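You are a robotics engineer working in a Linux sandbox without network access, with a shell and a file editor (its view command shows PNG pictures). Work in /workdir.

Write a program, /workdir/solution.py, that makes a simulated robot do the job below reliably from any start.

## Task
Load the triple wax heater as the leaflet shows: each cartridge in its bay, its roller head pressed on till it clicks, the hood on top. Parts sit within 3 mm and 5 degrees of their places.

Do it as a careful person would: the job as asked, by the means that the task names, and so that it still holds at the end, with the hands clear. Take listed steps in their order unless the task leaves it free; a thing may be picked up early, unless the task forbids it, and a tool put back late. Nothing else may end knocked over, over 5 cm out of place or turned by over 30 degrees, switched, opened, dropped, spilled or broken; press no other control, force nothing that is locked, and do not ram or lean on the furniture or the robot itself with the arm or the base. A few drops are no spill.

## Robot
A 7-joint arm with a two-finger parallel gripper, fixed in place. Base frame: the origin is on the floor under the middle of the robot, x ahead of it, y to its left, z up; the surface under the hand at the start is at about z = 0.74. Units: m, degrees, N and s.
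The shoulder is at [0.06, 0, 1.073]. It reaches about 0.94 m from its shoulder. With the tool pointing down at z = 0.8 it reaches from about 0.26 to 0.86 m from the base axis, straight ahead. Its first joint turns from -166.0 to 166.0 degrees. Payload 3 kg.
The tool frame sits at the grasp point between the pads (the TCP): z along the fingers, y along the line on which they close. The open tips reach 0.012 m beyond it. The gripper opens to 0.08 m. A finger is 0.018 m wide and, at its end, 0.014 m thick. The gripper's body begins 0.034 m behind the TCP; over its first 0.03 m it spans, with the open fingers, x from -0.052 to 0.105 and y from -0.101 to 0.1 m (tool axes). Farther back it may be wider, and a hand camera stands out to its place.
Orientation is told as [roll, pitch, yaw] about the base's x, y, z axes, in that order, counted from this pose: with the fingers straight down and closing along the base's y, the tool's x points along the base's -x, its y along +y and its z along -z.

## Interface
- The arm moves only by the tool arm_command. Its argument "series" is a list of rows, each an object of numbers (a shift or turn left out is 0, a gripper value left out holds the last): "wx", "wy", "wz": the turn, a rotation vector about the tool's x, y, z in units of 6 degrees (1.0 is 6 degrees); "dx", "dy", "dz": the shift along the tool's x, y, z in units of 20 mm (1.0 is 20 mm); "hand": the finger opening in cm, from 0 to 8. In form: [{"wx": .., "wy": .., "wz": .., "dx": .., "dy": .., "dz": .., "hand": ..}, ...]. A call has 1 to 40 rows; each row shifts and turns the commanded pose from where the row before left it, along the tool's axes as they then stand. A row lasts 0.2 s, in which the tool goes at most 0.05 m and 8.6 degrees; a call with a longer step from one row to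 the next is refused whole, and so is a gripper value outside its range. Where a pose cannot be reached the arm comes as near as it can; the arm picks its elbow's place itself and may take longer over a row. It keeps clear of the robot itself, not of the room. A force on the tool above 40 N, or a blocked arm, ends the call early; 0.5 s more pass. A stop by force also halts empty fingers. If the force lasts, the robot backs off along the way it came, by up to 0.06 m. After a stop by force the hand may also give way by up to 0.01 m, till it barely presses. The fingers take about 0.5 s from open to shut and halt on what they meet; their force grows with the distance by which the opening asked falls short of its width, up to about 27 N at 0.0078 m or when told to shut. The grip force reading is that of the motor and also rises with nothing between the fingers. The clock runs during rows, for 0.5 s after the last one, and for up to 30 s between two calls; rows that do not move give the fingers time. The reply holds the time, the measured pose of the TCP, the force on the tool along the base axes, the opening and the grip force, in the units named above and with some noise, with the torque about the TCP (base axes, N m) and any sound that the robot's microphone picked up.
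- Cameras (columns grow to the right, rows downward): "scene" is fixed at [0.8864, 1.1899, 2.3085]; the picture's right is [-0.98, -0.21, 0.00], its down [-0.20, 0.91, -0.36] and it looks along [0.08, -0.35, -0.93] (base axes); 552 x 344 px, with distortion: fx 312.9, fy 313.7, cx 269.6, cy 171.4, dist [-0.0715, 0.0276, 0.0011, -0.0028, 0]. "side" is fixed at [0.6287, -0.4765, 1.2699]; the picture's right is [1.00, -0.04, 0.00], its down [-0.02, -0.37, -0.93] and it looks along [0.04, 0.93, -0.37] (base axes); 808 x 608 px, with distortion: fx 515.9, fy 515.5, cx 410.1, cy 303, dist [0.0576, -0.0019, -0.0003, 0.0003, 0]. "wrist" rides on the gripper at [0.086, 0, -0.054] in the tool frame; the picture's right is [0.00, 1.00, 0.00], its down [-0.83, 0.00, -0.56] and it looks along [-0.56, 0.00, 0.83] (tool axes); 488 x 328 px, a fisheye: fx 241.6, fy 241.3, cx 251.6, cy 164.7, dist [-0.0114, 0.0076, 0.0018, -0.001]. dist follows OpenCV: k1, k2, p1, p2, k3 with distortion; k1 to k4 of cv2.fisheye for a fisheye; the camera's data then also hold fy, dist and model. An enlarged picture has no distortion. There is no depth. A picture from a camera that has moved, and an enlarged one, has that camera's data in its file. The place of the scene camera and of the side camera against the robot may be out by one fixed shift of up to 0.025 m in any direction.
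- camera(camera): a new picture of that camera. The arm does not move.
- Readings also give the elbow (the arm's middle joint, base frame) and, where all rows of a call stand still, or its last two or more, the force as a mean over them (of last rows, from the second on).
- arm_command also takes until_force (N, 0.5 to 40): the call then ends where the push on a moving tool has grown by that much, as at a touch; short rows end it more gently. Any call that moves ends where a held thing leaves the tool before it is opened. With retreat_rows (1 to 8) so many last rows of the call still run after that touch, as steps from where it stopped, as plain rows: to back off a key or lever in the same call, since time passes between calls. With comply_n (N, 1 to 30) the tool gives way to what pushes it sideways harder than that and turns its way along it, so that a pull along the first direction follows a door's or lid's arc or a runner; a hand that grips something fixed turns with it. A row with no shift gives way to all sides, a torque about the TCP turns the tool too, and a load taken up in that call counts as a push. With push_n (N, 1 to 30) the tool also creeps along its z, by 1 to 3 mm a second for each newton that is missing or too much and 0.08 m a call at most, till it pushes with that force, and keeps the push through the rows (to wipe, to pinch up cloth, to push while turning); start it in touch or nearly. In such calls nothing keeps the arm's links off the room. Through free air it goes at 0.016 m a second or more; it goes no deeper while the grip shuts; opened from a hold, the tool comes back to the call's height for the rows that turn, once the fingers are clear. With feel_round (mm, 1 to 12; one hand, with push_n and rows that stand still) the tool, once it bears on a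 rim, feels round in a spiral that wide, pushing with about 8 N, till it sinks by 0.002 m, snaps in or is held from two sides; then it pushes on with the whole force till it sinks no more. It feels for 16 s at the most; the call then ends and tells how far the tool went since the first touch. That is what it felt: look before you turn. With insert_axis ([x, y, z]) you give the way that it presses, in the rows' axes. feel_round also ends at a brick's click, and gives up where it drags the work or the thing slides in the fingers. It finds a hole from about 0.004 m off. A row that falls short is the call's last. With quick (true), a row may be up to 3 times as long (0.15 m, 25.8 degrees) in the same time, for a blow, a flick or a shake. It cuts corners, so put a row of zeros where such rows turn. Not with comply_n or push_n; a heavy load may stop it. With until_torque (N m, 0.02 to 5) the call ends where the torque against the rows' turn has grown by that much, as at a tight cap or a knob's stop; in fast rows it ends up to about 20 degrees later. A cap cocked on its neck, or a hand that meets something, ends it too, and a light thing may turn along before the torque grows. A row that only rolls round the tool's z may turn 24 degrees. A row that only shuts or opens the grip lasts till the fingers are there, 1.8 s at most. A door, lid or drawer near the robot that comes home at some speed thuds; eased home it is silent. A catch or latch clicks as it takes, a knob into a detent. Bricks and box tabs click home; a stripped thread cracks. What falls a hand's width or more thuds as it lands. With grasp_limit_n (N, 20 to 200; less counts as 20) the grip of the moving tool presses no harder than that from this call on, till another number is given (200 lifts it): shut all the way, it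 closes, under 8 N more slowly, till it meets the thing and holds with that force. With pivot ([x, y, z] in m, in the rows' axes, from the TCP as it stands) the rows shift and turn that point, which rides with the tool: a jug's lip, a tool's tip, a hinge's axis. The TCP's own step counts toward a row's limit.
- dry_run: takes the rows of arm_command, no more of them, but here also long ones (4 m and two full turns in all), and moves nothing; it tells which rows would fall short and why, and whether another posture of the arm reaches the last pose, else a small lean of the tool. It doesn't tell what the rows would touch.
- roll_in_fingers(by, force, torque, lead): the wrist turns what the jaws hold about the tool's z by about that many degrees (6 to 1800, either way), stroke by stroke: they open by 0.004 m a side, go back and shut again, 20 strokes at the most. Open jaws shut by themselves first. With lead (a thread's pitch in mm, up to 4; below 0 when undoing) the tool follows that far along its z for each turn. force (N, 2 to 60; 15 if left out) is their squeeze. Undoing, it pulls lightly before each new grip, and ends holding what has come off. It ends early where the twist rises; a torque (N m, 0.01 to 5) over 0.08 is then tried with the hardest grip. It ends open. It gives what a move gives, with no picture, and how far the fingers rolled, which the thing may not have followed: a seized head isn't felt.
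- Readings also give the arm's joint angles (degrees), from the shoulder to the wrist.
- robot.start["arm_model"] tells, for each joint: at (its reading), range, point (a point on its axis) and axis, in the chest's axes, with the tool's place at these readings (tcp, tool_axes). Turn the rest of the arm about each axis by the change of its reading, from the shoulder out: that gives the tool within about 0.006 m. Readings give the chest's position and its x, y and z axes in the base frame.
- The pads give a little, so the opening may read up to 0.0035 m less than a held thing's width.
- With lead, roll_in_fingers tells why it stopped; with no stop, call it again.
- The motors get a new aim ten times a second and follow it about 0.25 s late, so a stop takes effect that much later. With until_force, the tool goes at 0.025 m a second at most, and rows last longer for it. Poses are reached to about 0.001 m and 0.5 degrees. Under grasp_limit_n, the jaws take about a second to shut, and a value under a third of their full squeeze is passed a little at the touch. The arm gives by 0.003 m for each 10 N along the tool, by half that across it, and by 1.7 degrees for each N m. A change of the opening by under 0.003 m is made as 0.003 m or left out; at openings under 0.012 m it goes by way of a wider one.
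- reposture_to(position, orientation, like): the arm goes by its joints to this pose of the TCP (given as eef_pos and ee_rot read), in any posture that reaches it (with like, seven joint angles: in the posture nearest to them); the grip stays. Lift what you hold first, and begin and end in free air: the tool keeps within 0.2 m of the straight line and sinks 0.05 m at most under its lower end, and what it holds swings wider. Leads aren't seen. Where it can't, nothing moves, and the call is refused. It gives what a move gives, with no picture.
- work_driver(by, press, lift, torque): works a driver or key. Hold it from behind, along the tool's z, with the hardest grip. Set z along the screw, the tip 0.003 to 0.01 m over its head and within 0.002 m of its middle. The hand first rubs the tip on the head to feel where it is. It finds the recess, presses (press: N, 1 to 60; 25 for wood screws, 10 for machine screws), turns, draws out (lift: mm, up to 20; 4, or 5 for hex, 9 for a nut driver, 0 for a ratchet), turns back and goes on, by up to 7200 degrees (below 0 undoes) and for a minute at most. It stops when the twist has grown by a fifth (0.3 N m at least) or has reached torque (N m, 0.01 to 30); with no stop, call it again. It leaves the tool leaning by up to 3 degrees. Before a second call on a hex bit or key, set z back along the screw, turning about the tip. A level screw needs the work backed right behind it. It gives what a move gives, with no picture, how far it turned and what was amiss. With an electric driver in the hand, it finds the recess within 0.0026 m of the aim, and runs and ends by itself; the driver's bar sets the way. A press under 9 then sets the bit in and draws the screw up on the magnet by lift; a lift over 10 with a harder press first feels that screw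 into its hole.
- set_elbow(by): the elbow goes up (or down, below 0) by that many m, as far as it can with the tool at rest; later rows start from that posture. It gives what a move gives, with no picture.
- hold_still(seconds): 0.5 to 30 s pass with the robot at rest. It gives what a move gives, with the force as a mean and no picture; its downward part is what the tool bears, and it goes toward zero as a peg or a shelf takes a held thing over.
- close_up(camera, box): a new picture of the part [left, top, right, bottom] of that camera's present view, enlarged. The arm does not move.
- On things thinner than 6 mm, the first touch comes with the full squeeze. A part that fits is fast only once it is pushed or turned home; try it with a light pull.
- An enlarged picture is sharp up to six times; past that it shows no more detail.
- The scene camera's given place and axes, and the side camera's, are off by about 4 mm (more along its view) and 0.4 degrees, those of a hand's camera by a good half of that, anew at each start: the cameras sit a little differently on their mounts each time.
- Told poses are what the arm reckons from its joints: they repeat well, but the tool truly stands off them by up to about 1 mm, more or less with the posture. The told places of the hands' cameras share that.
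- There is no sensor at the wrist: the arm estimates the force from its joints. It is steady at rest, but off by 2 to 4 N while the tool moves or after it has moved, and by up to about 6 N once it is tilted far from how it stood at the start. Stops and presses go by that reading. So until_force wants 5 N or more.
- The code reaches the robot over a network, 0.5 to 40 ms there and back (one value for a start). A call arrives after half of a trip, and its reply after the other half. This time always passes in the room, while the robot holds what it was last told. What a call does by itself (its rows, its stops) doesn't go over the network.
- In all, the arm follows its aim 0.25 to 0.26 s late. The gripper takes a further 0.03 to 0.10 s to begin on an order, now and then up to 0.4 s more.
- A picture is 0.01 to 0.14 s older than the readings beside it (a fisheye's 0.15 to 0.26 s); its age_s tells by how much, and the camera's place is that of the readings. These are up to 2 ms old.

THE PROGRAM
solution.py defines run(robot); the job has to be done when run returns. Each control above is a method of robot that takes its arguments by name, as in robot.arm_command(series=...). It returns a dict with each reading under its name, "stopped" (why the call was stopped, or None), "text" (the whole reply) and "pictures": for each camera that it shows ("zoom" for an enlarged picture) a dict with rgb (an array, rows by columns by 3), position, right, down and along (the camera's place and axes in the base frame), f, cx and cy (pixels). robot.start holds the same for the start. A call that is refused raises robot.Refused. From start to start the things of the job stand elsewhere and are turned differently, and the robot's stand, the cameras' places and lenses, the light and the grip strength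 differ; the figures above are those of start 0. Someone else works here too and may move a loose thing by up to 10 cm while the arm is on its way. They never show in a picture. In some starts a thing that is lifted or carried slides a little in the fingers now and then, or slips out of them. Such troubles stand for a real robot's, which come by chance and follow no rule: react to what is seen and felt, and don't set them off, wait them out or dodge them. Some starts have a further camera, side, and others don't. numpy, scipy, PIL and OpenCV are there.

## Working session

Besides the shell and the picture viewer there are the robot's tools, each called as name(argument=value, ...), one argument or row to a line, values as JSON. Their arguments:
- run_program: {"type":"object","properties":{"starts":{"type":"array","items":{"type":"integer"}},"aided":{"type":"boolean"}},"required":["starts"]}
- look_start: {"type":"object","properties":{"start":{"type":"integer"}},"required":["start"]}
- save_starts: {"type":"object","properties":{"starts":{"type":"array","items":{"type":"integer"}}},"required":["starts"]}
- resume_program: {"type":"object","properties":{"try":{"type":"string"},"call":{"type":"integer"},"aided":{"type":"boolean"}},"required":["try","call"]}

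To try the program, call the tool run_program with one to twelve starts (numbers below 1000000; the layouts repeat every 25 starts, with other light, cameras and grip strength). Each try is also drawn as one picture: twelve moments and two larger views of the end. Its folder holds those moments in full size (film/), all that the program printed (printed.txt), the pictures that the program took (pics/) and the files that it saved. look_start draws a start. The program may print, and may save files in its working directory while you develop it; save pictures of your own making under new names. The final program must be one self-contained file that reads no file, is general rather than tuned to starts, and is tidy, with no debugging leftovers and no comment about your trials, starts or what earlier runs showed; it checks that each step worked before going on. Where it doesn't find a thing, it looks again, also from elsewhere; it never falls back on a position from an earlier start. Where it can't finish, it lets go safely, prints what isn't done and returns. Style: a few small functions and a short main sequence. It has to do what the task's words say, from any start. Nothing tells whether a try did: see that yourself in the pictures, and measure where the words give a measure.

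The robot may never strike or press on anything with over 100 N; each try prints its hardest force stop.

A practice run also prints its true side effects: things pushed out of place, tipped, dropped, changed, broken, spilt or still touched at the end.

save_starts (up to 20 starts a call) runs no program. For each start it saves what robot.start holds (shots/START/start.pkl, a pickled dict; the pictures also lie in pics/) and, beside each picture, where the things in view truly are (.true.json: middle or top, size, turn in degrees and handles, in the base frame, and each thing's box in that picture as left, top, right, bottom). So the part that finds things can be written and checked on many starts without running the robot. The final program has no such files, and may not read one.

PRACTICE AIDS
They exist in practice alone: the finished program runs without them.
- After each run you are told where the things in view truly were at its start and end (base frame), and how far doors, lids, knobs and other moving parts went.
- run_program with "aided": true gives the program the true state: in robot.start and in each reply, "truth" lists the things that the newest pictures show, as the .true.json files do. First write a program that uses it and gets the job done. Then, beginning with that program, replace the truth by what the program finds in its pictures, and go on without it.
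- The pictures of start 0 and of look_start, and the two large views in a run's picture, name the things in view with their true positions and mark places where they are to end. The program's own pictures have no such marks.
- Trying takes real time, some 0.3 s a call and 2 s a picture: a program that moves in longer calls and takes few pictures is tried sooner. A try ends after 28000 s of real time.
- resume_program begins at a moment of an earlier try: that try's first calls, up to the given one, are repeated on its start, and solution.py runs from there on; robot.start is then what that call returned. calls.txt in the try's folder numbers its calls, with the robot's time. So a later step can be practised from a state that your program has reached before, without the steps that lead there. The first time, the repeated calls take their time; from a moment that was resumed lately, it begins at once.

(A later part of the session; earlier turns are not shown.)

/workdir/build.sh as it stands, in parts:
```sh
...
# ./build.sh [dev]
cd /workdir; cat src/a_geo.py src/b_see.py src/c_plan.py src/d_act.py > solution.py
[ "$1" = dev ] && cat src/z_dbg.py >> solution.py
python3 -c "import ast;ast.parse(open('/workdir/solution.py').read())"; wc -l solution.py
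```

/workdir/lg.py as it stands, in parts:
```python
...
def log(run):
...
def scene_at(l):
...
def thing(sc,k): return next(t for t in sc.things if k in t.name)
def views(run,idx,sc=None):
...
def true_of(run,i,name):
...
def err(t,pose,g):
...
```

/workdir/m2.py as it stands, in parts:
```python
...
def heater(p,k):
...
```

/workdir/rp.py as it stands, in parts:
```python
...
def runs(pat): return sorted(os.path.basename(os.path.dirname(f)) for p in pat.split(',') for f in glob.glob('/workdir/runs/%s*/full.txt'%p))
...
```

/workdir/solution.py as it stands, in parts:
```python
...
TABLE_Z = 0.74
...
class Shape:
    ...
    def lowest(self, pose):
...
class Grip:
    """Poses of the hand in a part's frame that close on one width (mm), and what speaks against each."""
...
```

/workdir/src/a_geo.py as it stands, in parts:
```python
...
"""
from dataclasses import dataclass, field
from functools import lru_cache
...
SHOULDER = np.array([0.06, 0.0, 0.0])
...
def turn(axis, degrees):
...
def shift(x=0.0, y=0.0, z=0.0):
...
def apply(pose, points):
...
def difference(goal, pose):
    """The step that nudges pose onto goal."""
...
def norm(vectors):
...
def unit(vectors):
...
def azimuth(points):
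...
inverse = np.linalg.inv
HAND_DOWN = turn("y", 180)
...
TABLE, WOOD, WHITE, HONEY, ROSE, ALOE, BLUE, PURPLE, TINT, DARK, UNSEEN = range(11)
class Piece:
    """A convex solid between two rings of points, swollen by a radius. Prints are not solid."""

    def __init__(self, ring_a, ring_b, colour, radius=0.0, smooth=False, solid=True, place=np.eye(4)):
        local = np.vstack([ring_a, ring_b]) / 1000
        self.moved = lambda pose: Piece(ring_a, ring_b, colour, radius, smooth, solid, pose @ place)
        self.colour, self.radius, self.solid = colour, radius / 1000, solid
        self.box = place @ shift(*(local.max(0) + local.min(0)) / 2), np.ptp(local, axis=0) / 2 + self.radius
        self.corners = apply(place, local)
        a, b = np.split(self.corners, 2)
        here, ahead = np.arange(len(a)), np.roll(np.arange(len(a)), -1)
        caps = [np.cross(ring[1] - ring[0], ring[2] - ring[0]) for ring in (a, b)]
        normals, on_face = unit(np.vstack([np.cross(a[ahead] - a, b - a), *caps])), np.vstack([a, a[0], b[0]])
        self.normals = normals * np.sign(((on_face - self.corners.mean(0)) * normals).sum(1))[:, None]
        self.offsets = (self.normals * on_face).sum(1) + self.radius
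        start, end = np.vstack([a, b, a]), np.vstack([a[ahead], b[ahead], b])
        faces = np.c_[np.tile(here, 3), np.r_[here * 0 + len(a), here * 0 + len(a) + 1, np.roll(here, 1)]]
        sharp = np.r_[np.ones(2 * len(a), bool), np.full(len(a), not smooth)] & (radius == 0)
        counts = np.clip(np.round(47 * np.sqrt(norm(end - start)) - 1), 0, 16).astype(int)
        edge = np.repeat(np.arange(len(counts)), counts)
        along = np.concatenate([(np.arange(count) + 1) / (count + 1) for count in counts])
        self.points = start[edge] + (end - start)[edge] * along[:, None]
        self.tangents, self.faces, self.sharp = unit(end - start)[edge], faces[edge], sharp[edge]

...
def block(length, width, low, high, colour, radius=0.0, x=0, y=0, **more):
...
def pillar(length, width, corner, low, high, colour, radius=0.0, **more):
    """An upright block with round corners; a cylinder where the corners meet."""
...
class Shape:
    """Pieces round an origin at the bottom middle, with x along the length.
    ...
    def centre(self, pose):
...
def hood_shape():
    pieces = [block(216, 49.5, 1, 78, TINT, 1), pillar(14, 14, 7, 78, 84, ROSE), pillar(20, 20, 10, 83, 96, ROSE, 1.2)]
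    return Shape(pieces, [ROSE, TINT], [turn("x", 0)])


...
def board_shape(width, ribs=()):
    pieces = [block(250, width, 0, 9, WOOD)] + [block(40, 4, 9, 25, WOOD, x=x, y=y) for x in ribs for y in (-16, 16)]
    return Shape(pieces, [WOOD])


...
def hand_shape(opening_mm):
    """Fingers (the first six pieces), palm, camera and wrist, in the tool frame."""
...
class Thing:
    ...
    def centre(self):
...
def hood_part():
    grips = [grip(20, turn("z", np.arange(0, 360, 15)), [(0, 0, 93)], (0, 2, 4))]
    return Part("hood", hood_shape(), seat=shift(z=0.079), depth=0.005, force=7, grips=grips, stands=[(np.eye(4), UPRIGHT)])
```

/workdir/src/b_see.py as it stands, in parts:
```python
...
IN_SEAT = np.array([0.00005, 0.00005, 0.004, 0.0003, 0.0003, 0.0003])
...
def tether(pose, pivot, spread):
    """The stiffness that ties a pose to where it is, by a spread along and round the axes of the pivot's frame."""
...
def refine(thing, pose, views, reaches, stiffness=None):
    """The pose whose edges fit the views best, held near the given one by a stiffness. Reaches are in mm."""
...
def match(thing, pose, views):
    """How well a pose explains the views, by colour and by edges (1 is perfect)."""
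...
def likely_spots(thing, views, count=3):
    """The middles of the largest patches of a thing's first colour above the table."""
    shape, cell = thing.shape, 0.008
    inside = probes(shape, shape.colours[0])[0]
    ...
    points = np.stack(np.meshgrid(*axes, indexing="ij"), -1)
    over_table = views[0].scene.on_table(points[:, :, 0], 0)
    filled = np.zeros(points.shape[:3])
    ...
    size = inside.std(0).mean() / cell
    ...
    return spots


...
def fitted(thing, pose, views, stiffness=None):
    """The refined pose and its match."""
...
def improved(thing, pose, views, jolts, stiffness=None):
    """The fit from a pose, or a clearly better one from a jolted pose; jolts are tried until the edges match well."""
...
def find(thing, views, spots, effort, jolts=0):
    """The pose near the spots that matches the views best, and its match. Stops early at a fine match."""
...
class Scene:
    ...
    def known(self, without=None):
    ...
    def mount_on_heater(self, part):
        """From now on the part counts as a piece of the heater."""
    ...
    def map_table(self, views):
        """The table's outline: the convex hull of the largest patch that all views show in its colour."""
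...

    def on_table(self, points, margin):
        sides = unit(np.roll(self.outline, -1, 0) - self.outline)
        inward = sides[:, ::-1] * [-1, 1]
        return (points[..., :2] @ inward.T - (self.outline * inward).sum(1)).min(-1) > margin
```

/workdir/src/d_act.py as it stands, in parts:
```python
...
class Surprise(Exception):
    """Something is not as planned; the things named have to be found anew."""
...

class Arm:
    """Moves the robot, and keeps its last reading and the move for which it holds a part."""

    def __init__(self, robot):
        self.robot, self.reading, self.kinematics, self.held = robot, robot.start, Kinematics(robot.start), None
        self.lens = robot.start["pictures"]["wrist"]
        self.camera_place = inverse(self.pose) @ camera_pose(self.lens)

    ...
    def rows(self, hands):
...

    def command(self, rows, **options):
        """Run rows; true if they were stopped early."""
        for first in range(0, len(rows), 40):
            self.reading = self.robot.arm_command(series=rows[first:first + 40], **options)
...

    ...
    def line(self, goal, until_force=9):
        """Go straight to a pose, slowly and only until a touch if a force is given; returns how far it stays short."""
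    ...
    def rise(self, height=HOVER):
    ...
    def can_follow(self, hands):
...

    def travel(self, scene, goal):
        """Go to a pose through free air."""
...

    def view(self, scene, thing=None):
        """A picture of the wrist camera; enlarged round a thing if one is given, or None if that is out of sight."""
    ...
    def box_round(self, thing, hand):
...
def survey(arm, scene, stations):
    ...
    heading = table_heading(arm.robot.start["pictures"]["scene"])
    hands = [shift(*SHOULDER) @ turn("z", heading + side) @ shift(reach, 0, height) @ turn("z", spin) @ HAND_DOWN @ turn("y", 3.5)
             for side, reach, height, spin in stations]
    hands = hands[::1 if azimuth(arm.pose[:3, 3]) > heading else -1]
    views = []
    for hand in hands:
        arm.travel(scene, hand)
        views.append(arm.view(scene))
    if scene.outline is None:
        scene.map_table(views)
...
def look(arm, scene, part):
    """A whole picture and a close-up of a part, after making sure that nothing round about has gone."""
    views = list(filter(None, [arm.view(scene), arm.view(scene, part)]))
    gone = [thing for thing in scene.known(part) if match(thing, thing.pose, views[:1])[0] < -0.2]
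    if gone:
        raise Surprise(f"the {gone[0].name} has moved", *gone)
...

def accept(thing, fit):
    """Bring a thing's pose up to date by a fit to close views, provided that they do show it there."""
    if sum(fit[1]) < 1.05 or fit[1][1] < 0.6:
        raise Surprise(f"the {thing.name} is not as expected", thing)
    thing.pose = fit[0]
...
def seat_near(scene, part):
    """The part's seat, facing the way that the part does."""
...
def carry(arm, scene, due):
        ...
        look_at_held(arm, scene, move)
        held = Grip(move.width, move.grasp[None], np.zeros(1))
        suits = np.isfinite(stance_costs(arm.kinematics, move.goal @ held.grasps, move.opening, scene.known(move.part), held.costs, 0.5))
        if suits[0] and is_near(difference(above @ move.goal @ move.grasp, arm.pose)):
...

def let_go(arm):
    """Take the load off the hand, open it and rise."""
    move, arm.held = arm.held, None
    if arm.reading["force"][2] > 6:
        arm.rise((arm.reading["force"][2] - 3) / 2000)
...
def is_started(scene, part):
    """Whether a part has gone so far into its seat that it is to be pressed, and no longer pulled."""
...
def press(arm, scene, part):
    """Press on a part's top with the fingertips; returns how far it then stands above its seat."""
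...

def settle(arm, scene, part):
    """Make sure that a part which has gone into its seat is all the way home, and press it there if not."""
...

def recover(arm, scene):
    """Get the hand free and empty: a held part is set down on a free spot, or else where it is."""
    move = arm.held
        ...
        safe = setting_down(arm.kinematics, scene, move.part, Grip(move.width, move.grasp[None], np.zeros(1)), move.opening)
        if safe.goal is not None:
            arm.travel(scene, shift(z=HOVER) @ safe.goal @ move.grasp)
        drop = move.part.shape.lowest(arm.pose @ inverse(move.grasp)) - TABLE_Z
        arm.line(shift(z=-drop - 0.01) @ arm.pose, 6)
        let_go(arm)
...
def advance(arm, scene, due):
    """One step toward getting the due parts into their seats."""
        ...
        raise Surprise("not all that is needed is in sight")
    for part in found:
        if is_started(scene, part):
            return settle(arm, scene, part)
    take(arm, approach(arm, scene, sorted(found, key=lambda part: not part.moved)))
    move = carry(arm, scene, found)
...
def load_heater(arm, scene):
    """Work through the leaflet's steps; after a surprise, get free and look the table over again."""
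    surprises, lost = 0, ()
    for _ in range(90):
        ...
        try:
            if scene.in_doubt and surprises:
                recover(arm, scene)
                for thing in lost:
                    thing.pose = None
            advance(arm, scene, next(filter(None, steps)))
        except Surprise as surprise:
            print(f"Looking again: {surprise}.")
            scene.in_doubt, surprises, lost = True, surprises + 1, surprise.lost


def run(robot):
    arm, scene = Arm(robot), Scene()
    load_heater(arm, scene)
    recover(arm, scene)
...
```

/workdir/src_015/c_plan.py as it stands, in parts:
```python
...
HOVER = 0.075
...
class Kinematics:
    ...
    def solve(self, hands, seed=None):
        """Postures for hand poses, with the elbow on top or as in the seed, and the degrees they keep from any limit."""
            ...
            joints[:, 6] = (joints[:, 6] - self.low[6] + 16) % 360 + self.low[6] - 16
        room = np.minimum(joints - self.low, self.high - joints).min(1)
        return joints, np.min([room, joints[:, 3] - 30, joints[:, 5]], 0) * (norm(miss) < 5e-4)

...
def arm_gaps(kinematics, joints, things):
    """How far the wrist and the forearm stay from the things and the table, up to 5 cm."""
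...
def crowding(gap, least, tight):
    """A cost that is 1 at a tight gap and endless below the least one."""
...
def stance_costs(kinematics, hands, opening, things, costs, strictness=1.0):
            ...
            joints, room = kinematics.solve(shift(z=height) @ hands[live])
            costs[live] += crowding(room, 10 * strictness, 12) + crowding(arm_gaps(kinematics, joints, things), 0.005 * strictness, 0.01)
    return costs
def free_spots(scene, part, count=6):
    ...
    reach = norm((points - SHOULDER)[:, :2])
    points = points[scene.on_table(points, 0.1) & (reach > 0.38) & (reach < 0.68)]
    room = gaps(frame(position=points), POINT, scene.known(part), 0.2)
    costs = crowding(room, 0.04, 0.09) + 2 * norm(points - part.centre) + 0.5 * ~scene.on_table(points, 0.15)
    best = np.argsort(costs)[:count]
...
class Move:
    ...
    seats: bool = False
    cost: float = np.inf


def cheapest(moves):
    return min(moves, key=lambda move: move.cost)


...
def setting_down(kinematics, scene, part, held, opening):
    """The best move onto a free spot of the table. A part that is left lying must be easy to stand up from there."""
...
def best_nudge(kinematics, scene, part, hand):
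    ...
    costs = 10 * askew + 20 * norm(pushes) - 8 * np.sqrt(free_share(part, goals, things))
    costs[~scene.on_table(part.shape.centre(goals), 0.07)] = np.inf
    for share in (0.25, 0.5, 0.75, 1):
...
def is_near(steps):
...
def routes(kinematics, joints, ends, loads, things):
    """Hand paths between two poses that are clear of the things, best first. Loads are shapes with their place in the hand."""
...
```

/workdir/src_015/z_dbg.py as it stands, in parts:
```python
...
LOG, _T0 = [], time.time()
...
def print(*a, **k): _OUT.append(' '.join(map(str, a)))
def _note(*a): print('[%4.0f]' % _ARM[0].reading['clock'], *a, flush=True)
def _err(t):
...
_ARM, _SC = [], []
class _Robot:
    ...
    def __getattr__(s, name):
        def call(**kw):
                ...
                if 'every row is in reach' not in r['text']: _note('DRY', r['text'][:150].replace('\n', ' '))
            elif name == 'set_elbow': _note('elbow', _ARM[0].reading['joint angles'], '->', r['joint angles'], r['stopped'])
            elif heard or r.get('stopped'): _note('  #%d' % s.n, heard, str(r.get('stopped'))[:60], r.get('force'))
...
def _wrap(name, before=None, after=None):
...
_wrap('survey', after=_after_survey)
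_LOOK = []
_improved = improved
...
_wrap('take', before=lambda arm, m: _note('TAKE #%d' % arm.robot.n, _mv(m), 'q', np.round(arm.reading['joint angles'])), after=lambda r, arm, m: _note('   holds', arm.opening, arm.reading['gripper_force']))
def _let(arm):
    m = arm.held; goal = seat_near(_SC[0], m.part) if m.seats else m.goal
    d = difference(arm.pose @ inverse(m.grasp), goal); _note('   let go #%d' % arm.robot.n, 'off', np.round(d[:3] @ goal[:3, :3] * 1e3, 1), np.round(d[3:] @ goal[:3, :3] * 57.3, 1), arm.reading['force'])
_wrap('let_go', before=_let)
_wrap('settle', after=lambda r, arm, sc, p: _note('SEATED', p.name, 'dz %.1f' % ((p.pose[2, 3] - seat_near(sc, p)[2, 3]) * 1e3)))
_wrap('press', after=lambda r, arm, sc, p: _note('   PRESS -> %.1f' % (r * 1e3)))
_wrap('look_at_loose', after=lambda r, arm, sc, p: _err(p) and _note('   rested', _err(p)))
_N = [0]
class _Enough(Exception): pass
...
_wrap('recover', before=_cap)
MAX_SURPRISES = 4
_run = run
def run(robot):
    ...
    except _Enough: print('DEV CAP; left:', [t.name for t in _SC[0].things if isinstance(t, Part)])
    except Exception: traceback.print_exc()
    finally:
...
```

View /workdir/v/a.png

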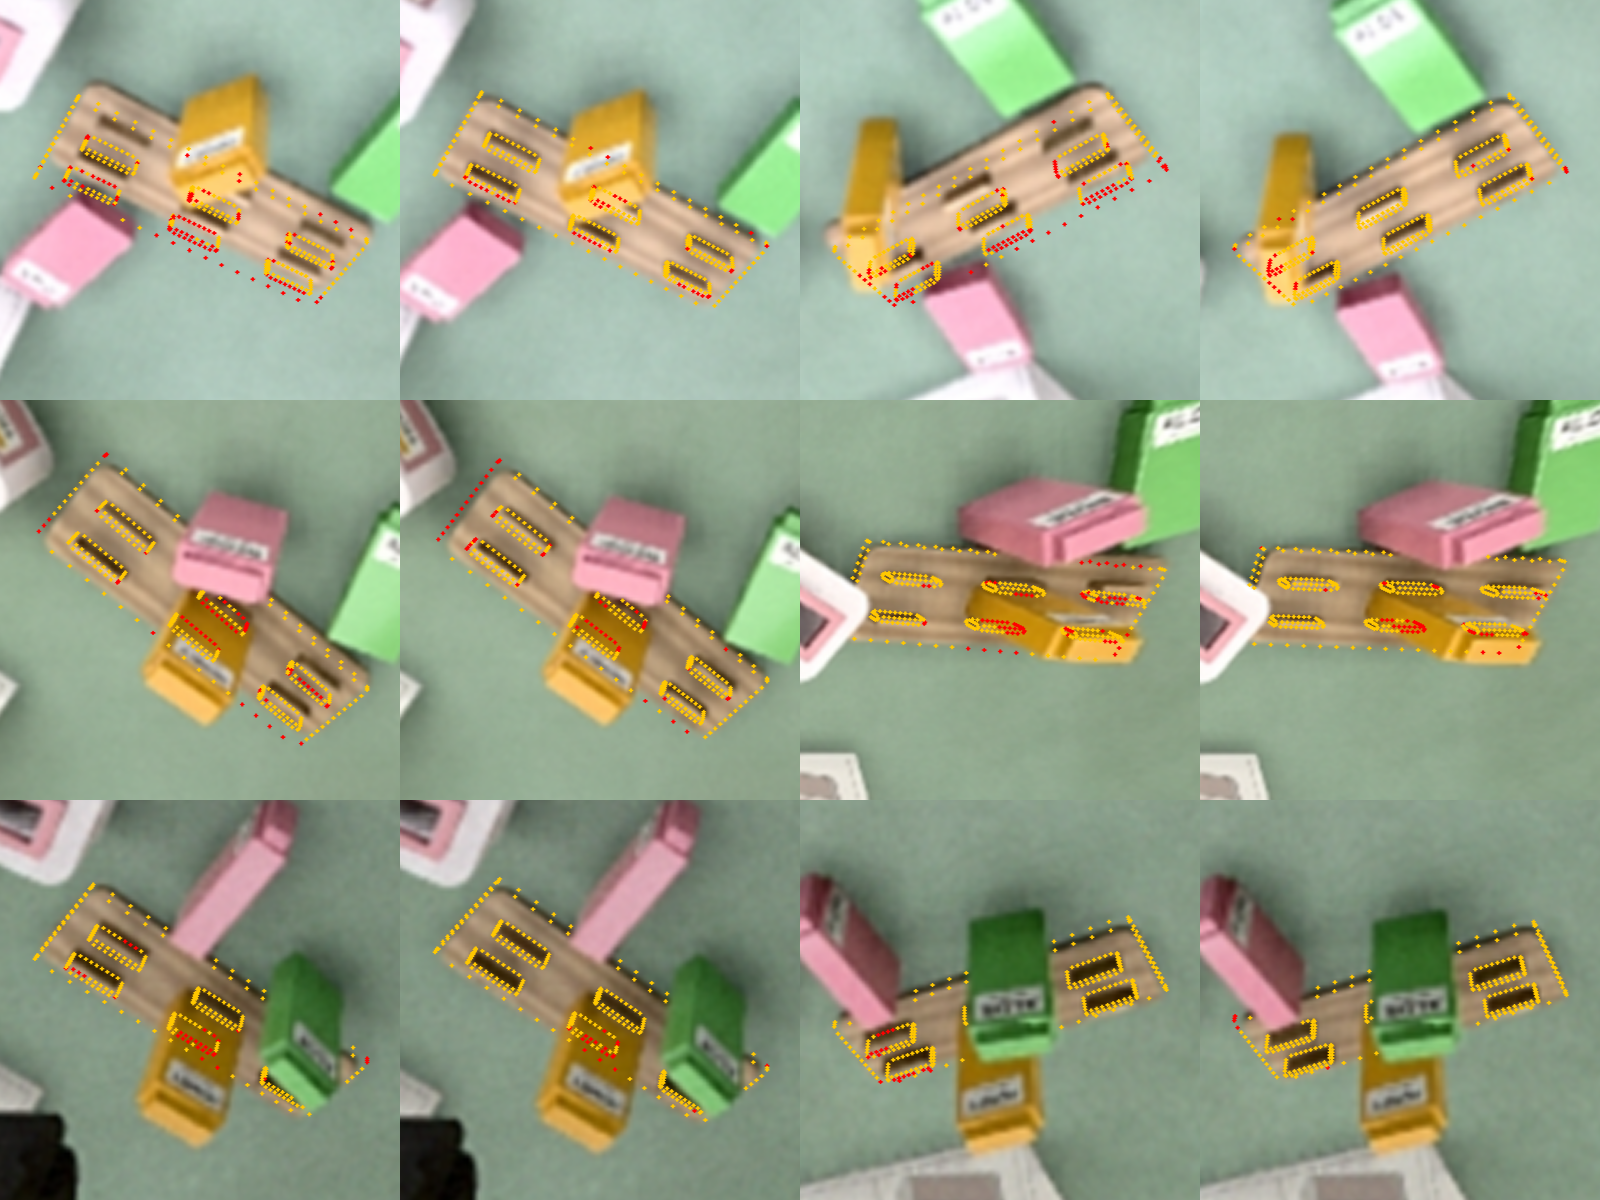

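```bash
cd /workdir && python3 - <<'E'
p='src/a_geo.py'; s=open(p).read()
s=s.replace('''    """A convex solid between two rings of points, swollen by a radius. Prints are not solid."""''','''    """A convex solid between two rings of points, swollen by a radius. Prints are not solid; unseen solids only block."""''')
s=s.replace("- 1), 0, 16).astype(int)","- 1), 0, 0 if solid and colour == UNSEEN else 16).astype(int)")
s=s.replace("[block(250, width, 0, 9, WOOD)] + [block(40, 4, 9, 25, WOOD, x=x, y=y)","[pillar(250, width, 9, 0, 9, WOOD)] + [block(40, 4, 9, 25, UNSEEN, x=x, y=y)")
s=s.replace("return Shape(pieces, [ROSE, TINT], [turn(\"x\", 0)])","return Shape(pieces, [ROSE, TINT], [turn(\"x\", 0), turn(\"x\", 0), turn(\"x\", 90)])")
s=s.replace("seat=shift(z=0.079), depth=0.005","seat=shift(z=0.078), depth=0.006")
open(p,'w').write(s)
E
cat > t14.py <<'E'
from rp import *
for run in runs(sys.argv[1]):
    L=log(run); sc,V=views(run,[0,1,2,3],scene_at(L[30]))
    for b in sc.fixtures:
        g=true_of(run,len(L)-1,b.name); b.pose=None; sc.map_table(V)
        pose,q=find(b,V,likely_spots(b,V),3,4); pose=refine(b,pose,V,(12,8,6,4,3)); b.pose=pose; print(run,b.name,g and err(b,pose,g),np.round(match(b,pose,V),2))
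    for i in range(26,len(L)-1):
        if L[i]['tag']=='camera' and L[i+1]['tag']=='close_up' and L[i-1]['tag']!='camera':
            s2,(v,)=views(run,[i])
            for t in s2.known():
                if L[i]['held'] and L[i]['held'][0]==t.name: continue
                m=match(t,t.pose,[v])
                if m[0]<0: 
                    loc=apply(inverse(v.pose),t.centre[None])[0]; print('    ',run,i,t.name,np.round(m,2),'dist %.2f'%norm(loc),'off %.0f'%np.degrees(np.arccos(unit(loc)[2])),'elev %.0f'%np.degrees(np.arcsin(unit(v.pose[:3,3]-t.centre)[2])))
E
python3 t14.py 015
```

```text
015_start1 leaflet [ 1.8  1.3 -0.5  0.1  0. ] [0.79 0.58]
015_start1 roller board [-0.2 -0.8  0.2  0.2  0. ] [0.91 0.69]
015_start1 cartridge board [-0.1 -1.9  0.1 -0.2  0.1] [0.71 0.63]
     015_start1 26 medium head [-0.01  0.5 ] dist 0.55 off 51 elev 22
     015_start1 46 cartridge board [-0.02  0.22] dist 0.43 off 26 elev 31
     015_start1 62 wide head [-0.52  0.21] dist 0.78 off 60 elev 15
     015_start1 74 cartridge board [-0.06  0.09] dist 0.49 off 27 elev 27
     015_start1 132 cartridge board [-0.05  0.11] dist 0.50 off 27 elev 30
     015_start1 140 cartridge board [-0.3   0.35] dist 0.47 off 20 elev 39
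015_start2 leaflet [ 1.3  3.9 -0.6  0.5  0. ] [0.74 0.51]
015_start2 roller board [-0.2  2.6 -0.1 -0.   0. ] [0.89 0.58]
015_start2 cartridge board [-0.9  1.6  0.  -0.1  0. ] [0.66 0.53]
     015_start2 50 hood [-0.02  0.  ] dist 0.35 off 77 elev 32
     015_start2 52 hood [-0.  0.] dist 0.35 off 77 elev 32
     015_start2 114 cartridge board [-0.01  0.  ] dist 0.45 off 38 elev 26
015_start3 leaflet [ 4.2  3.4 -0.   0.3  0.1] [0.69 0.59]
015_start3 roller board [ 0.4  0.3 -0.  -0.2  0.1] [0.89 0.72]
015_start3 cartridge board [ 0.1  1.8  0.8 -0.2  0.1] [0.68 0.68]
     015_start3 103 roller board [-0.    0.16] dist 0.28 off 69 elev 61
015_start4 leaflet [ 3.8  0.6 -0.4 -0.4  0.1] [0.68 0.58]
015_start4 roller board [ 1.3 -0.9 -0.1 -0.1  0.1] [0.91 0.64]
015_start4 cartridge board [ 1.9 -1.1  0.  -0.5  0.2] [0.62 0.64]
```

```bash
cd /workdir && python3 - <<'E'
p='src/b_see.py'; s=open(p).read()
s=s.replace('''    def on_table(self, points, margin):
''','''    def inset(self, points):
        """How far inside the table's outline points lie."""
''').replace("(self.outline * inward).sum(1)).min(-1) > margin","(self.outline * inward).sum(1)).min(-1)")
s=s.replace("views[0].scene.on_table(points[:, :, 0], 0)","views[0].scene.inset(points[:, :, 0]) > 0")
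open(p,'w').write(s)

p='src/c_plan.py'; s=open(p).read()
s=s.replace("points[scene.on_table(points, 0.1) & (reach","points[(scene.inset(points) > 0.1) & (reach")
s=s.replace("+ 0.5 * ~scene.on_table(points, 0.15)","+ crowding(scene.inset(points), 0, 0.13)")
s=s.replace("costs[~scene.on_table(part.shape.centre(goals), 0.07)] = np.inf","costs[scene.inset(part.shape.centre(goals)) < 0.07] = np.inf")
s=s.replace('''        room = np.minimum(joints - self.low, self.high - joints).min(1)
        return joints, np.min([room, joints[:, 3] - 30, joints[:, 5]], 0) * (norm(miss) < 5e-4)''','''        return joints, np.minimum(joints - self.low, self.high - joints).min(1) * (norm(miss) < 5e-4)''')
s=s.replace('''            costs[live] += crowding(room, 10 * strictness, 12) + crowding(arm_gaps(kinematics, joints, things), 0.005 * strictness, 0.01)''','''            from_straight = np.minimum(joints[:, 3] - 30, joints[:, 5])
            costs[live] += crowding(np.minimum(room, from_straight), 10 * strictness, 12)
            costs[live] += crowding(arm_gaps(kinematics, joints, things), 0.005 * strictness, 0.01)''')
open(p,'w').write(s)

p='src/d_act.py'; s=open(p).read()
s=s.replace('''        self.lens = robot.start["pictures"]["wrist"]
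''','''        self.lens, self.heard_click = robot.start["pictures"]["wrist"], False
''')
s=s.replace('''**options)
            if self.held''','''**options)
            self.heard_click |= "snap" in self.reading["text"]
            if self.held''')
old=s[s.index('    def travel('):s.index('    def view(')]
new='''    def route(self, scene, goal):
        """Poses that lead to a goal through free air, or None."""
        loads, part = [(hand_shape(self.opening), np.eye(4))], self.held and self.held.part
        if part:
            loads.append((part.shape, inverse(self.held.grasp)))
        found = routes(self.kinematics, self.reading["joint angles"], np.array([self.pose, goal]), loads, scene.known(part))
        return next((hands for hands in found if self.can_follow(hands[1:])), None)

    def unwind(self):
        """Rise high above the table and take up an easy posture."""
        self.rise(max(1.1 - self.pose[2, 3], 0))
        heading = float(azimuth(self.pose[:3, 3]))
        hand = station(heading, 0.45, 1.15, 0)
        if self.pose[2, 3] > 1.03:
            with suppress(self.robot.Refused):
                self.reading = self.robot.reposture_to(position=hand[:3, 3].tolist(), orientation=[0, 0, heading],
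                                                       like=self.kinematics.solve(hand[None])[0][0].tolist())

    def travel(self, scene, goal):
        if abs(self.reading["joint angles"][2]) > 35 and self.reading["joint angles"][1] > 10:
            self.reading = self.robot.set_elbow(by=0.3)
        hands = self.route(scene, goal)
        if hands is None:
            self.unwind()
            hands = self.route(scene, goal)
        if hands is None:
            raise Surprise("the arm has no clear way")
        if self.command(self.rows(hands[[*range(1, len(hands)), -1]])) or not is_near(difference(goal, self.pose)):
            raise Surprise("the arm was held up on its way")

'''
s=s.replace(old,new)
s=s.replace('''class Arm:''','''def station(heading, reach, height, spin):
    """A pose of the hand, pointing down, by its place round the shoulder."""
    return shift(*SHOULDER) @ turn("z", heading) @ shift(reach, 0, height) @ turn("z", spin) @ HAND_DOWN


class Arm:''')
s=s.replace('''    hands = [shift(*SHOULDER) @ turn("z", heading + side) @ shift(reach, 0, height) @ turn("z", spin) @ HAND_DOWN @ turn("y", 3.5)
             for side, reach, height, spin in stations]
''','''    hands = [station(heading + side, *place) @ turn("y", 3.5) for side, *place in stations]
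''')
s=s.replace('''    gone = [thing for thing in scene.known(part) if match(thing, thing.pose, views[:1])[0] < -0.2]
''','''    near = [thing for thing in scene.known(part) if norm(thing.centre - arm.pose[:3, 3]) < 0.45]
    gone = [thing for thing in near if match(thing, thing.pose, views[:1])[0] < -0.2]
''')
old=s[s.index('def settle('):s.index('def recover(')]
new='''def looks_home(arm, scene, part):
    """Whether the pictures show a part all the way down in its seat."""
    if not arm.box_round(part, arm.pose):
        return False
    views = look(arm, scene, part)
    accept(scene.heater, improved(scene.heater, scene.heater.pose, views, 3))
    seat = seat_near(scene, part)
    fit = improved(part, seat, views, 8, tether(seat, seat, IN_SEAT))
    return is_fair(fit) and fit[0][2, 3] - seat[2, 3] < 0.0022


def settle(arm, scene, part):
    """Make sure that a part which has gone into its seat is home, a head with its click; press it there if not."""
    home = looks_home(arm, scene, part) and (arm.heard_click or part not in scene.heads)
    if not home and (part is scene.hood or not any(abs(press(arm, scene, part)) < 0.0025 for _ in range(2))):
        raise Surprise(f"the {part.name} is not home", part)
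    scene.mount_on_heater(part)
    arm.heard_click = False


'''
s=s.replace(old,new)
s=s.replace('''def accept(thing, fit):
    """Bring a thing's pose up to date by a fit to close views, provided that they do show it there."""
    if sum(fit[1]) < 1.05 or fit[1][1] < 0.6:
''','''def is_fair(fit):
    """Whether close views do show a thing where it was fitted."""
    return sum(fit[1]) > 1.05 and fit[1][1] > 0.6


def accept(thing, fit):
    if not is_fair(fit):
''')
s=s.replace('''    recover(arm, scene)
    left =''','''    with suppress(Surprise):
        recover(arm, scene)
    left =''')
s=s.replace('''        if safe.goal is not None:
            arm.travel(scene, shift(z=HOVER) @ safe.goal @ move.grasp)
''','''        if safe.goal is not None:
            with suppress(Surprise):
                arm.travel(scene, shift(z=HOVER) @ safe.goal @ move.grasp)
''')
open(p,'w').write(s)
p='src/a_geo.py'; s=open(p).read()
s=s.replace("from dataclasses import","from contextlib import suppress\nfrom dataclasses import")
open(p,'w').write(s)
E
grep -n "def recover" -A16 src/d_act.py
```

```text
392:def recover(arm, scene):
393-    """Get the hand free and empty: a held part is set down on a free spot, or else where it is."""
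394-    move = arm.held
395-    arm.rise()
396-    if move:
397-        move.part.pose = arm.pose @ inverse(move.grasp)
398-        safe = setting_down(arm.kinematics, scene, move.part, Grip(move.width, move.grasp[None], np.zeros(1)), move.opening)
399-        if safe.goal is not None:
400-            with suppress(Surprise):
401-                arm.travel(scene, shift(z=HOVER) @ safe.goal @ move.grasp)
402-        drop = move.part.shape.lowest(arm.pose @ inverse(move.grasp)) - TABLE_Z
403-        arm.line(shift(z=-drop - 0.01) @ arm.pose, 6)
404-        let_go(arm)
405-        move.part.pose = None
406-
407-
408-def advance(arm, scene, due):
```

```bash
cd /workdir && python3 - <<'E'
p='src/d_act.py'; s=open(p).read()
old=s[s.index('def settle('):s.index('def advance(')]
new='''def settle(arm, scene, part):
    """Make sure that a part which has gone into its seat is home, a head with its click, by pressing it if need be."""
    home = looks_home(arm, scene, part) and (arm.heard_click or part not in scene.heads)
    home = home or part is not scene.hood and any(abs(press(arm, scene, part)) < 0.0025 for _ in range(2))
    if home:
        scene.mount_on_heater(part)
        arm.heard_click = False
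    return home


def recover(arm, scene):
    """Get the hand free and empty: a held part is set down on a free spot, or else where it is."""
    move = arm.held
    with suppress(Surprise):
        arm.rise()
        if move:
            move.part.pose = arm.pose @ inverse(move.grasp)
            safe = setting_down(arm.kinematics, scene, move.part, move.grip(), move.opening)
            if safe.goal is not None:
                arm.travel(scene, shift(z=HOVER) @ safe.goal @ move.grasp)
    if arm.held:
        arm.held = None
        arm.line(shift(z=TABLE_Z - 0.01 - move.part.shape.lowest(arm.pose @ inverse(move.grasp))) @ arm.pose, 6)
        let_go(arm, move)
    if move:
        move.part.pose = None


'''
s=s.replace(old,new)
s=s.replace('''def let_go(arm):
    """Take the load off the hand, open it and rise."""
    move, arm.held = arm.held, None
''','''def let_go(arm, move):
    """Take the load off the hand, open it and rise."""
    arm.held = None
''').replace("let_go(arm)\n","let_go(arm, move)\n")
s=s.replace('''    for part in found:
        if is_started(scene, part):
            return settle(arm, scene, part)
''','''    if any(is_started(scene, part) and settle(arm, scene, part) for part in found):
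        return
''')
s=s.replace('''    with suppress(Surprise):
        recover(arm, scene)
    left''','''    recover(arm, scene)
    left''')
s=s.replace('''        held = Grip(move.width, move.grasp[None], np.zeros(1))
''','''        held = move.grip()
''')
s=s.replace('''    views = []
    for hand in hands:
        arm.travel(scene, hand)
        views''','''    views = []
    arm.grip(80)
    for hand in hands:
        arm.travel(scene, hand)
        views''')
s=s.replace('''        try:
            if scene.in_doubt and surprises:
                recover(arm, scene)
                for thing in lost:
                    thing.pose = None
            advance(arm, scene, next(filter(None, steps)))
        except Surprise as surprise:
            print(f"Looking again: {surprise}.")
            scene.in_doubt, surprises, lost = True, surprises + 1, surprise.lost
''','''        try:
            advance(arm, scene, next(filter(None, steps)))
        except Surprise as surprise:
            print(f"Looking again: {surprise}.")
            recover(arm, scene)
            scene.in_doubt, surprises = True, surprises + 1
            for thing in surprise.lost:
                thing.pose = None
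''').replace("surprises, lost = 0, ()","surprises = 0")
open(p,'w').write(s)
p='src/c_plan.py'; s=open(p).read()
s=s.replace('''    cost: float = np.inf

''','''    cost: float = np.inf

    def grip(self):
        return Grip(self.width, self.grasp[None], np.zeros(1))

''')
open(p,'w').write(s)
p='src/z_dbg.py'; s=open(p).read()
old=s[s.index('_LOOK = []'):s.index('def _mv')]
new='''def _acc(thing, fit):
    old = thing.pose; d = difference(fit[0], old); thing.pose = fit[0]; e = _err(thing); thing.pose = old
    _note('   look L%d #%d %s q%.2f %.2f d%.1fmm %.1fdeg %s' % (len(LOG), _ARM[0].robot.n, thing.name, *fit[1], norm(thing.shape.centre(fit[0]) - thing.centre) * 1e3, norm(d[3:]) * 57.3, e))
_wrap('accept', before=_acc)
_improved, _LAST = improved, [None]
def improved(*a): _LAST[0] = _improved(*a); return _LAST[0]
def _home(r, arm, sc, p):
    if _LAST[0]: _note('   seat L%d %s %s q%.2f %.2f dz %.1f click %s' % (len(LOG), p.name, r, *_LAST[0][1], (_LAST[0][0][2, 3] - seat_near(sc, p)[2, 3]) * 1e3, arm.heard_click))
_wrap('looks_home', before=lambda *a: _LAST.__setitem__(0, None), after=_home)
'''
s=s.replace(old,new)
s=s.replace("def _let(arm):\n    m = arm.held; goal","def _let(arm, m):\n    goal")
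s=s.replace("""_wrap('settle', after=lambda r, arm, sc, p: _note('SEATED', p.name, 'dz %.1f' % ((p.pose[2, 3] - seat_near(sc, p)[2, 3]) * 1e3)))""","""_wrap('settle', after=lambda r, arm, sc, p: _note('SEATED' if r else 'NOT HOME', p.name))""")
s=s.replace("""_wrap('look_at_loose', after=lambda r, arm, sc, p: _err(p) and _note('   rested', _err(p)))\n""","")
s=s.replace("MAX_SURPRISES = 4","MAX_SURPRISES = 9").replace("> 1300","> 1600")
s=s.replace("            elif name == 'set_elbow'","            elif name == 'reposture_to': _note('UNWIND', _ARM[0].reading['joint angles'], '->', r['joint angles'], r['stopped'])\n            elif name == 'set_elbow'")
s=s.replace("except Exception: traceback.print_exc()","except Exception: traceback.print_exc(); print(traceback.format_exc())")
open(p,'w').write(s)
E
grep -n "seat_near(_SC" src/z_dbg.py; ./build.sh dev; python3 -m pyflakes solution.py 2>&1 | head; python3 t_plan.py "[25,26]" 2>&1 | tail -30
```

```text
62:    goal = seat_near(_SC[0], m.part) if m.seats else m.goal
1587 solution.py
python3.13: No module named pyflakes
== 25 | rose t90 c10 w56 l45>45 t0 | aloe t90 c24 w56 l12>12 t90 | aloe t90 c9 w56 l24>66 t0 | wide t111 c24 w54 l6>5 t100 | wide t110 c15 w54 l35>57 t18 | narr t103 c26 w54 l25>26 t100 | narr t110 c15 w54 l35>57 t18 | medi t109 c25 w54 l29>38 t100 | medi t110 c15 w54 l35>57 t18 n16 31s
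== 26 | rose t90 c26 w56 l15>15 t90 | rose t90 c10 w56 l30>60 t0 | aloe t90 c10 w56 l39>51 t0 | wide t103 c24 w54 l20>13 t100 | wide t110 c15 w54 l35>57 t18 | narr t120 c25 w54 l31>7 t100 | narr t110 c15 w54 l35>57 t18 | medi t115 c25 w54 l10>14 t100 | medi t110 c15 w54 l35>57 t18 n16 32s
```

```bash
cd /workdir && ls && wc -l src/*.py solution.py && cat show.sh build.sh
```

```text
az.py
build.sh
colours.npy
dev.py
explib.py
fits
harvest.py
kin.py
learn.py
lg.py
m1.py
m2.py
m3.py
m4.py
m5.py
meas.py
mo.py
mont.py
pics
rp.py
runs
shots
show.sh
sidecam.pkl
solution.py
src
src_015
start0
surv.py
survey_collect.py
t1.py
t10.py
t11.py
t12.py
t13.py
t14.py
t2.py
t3.py
t4.py
t5.py
t6.py
t7.py
t8.py
t9.py
t_cal.py
t_cls.py
t_lf.py
t_plan.py
t_see.py
t_w2.py
t_why.py
tab.py
v
   310 src/a_geo.py
   466 src/b_see.py
   276 src/c_plan.py
   453 src/d_act.py
    82 src/z_dbg.py
  1587 solution.py
  3174 total
#!/bin/sh
# ./show.sh RUN : condensed log
grep -v -e 'look L.*heater q0.[5-9]' -e rested runs/$1/full.txt | sed -e 's/stopped in row \([0-9]*\): the force on the tool changed by as much a/touch r\1/' | cut -c1-170
#!/bin/sh
# ./build.sh [dev]
cd /workdir; cat src/a_geo.py src/b_see.py src/c_plan.py src/d_act.py > solution.py
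[ "$1" = dev ] && cat src/z_dbg.py >> solution.py
python3 -c "import ast;ast.parse(open('/workdir/solution.py').read())"; wc -l solution.py
```

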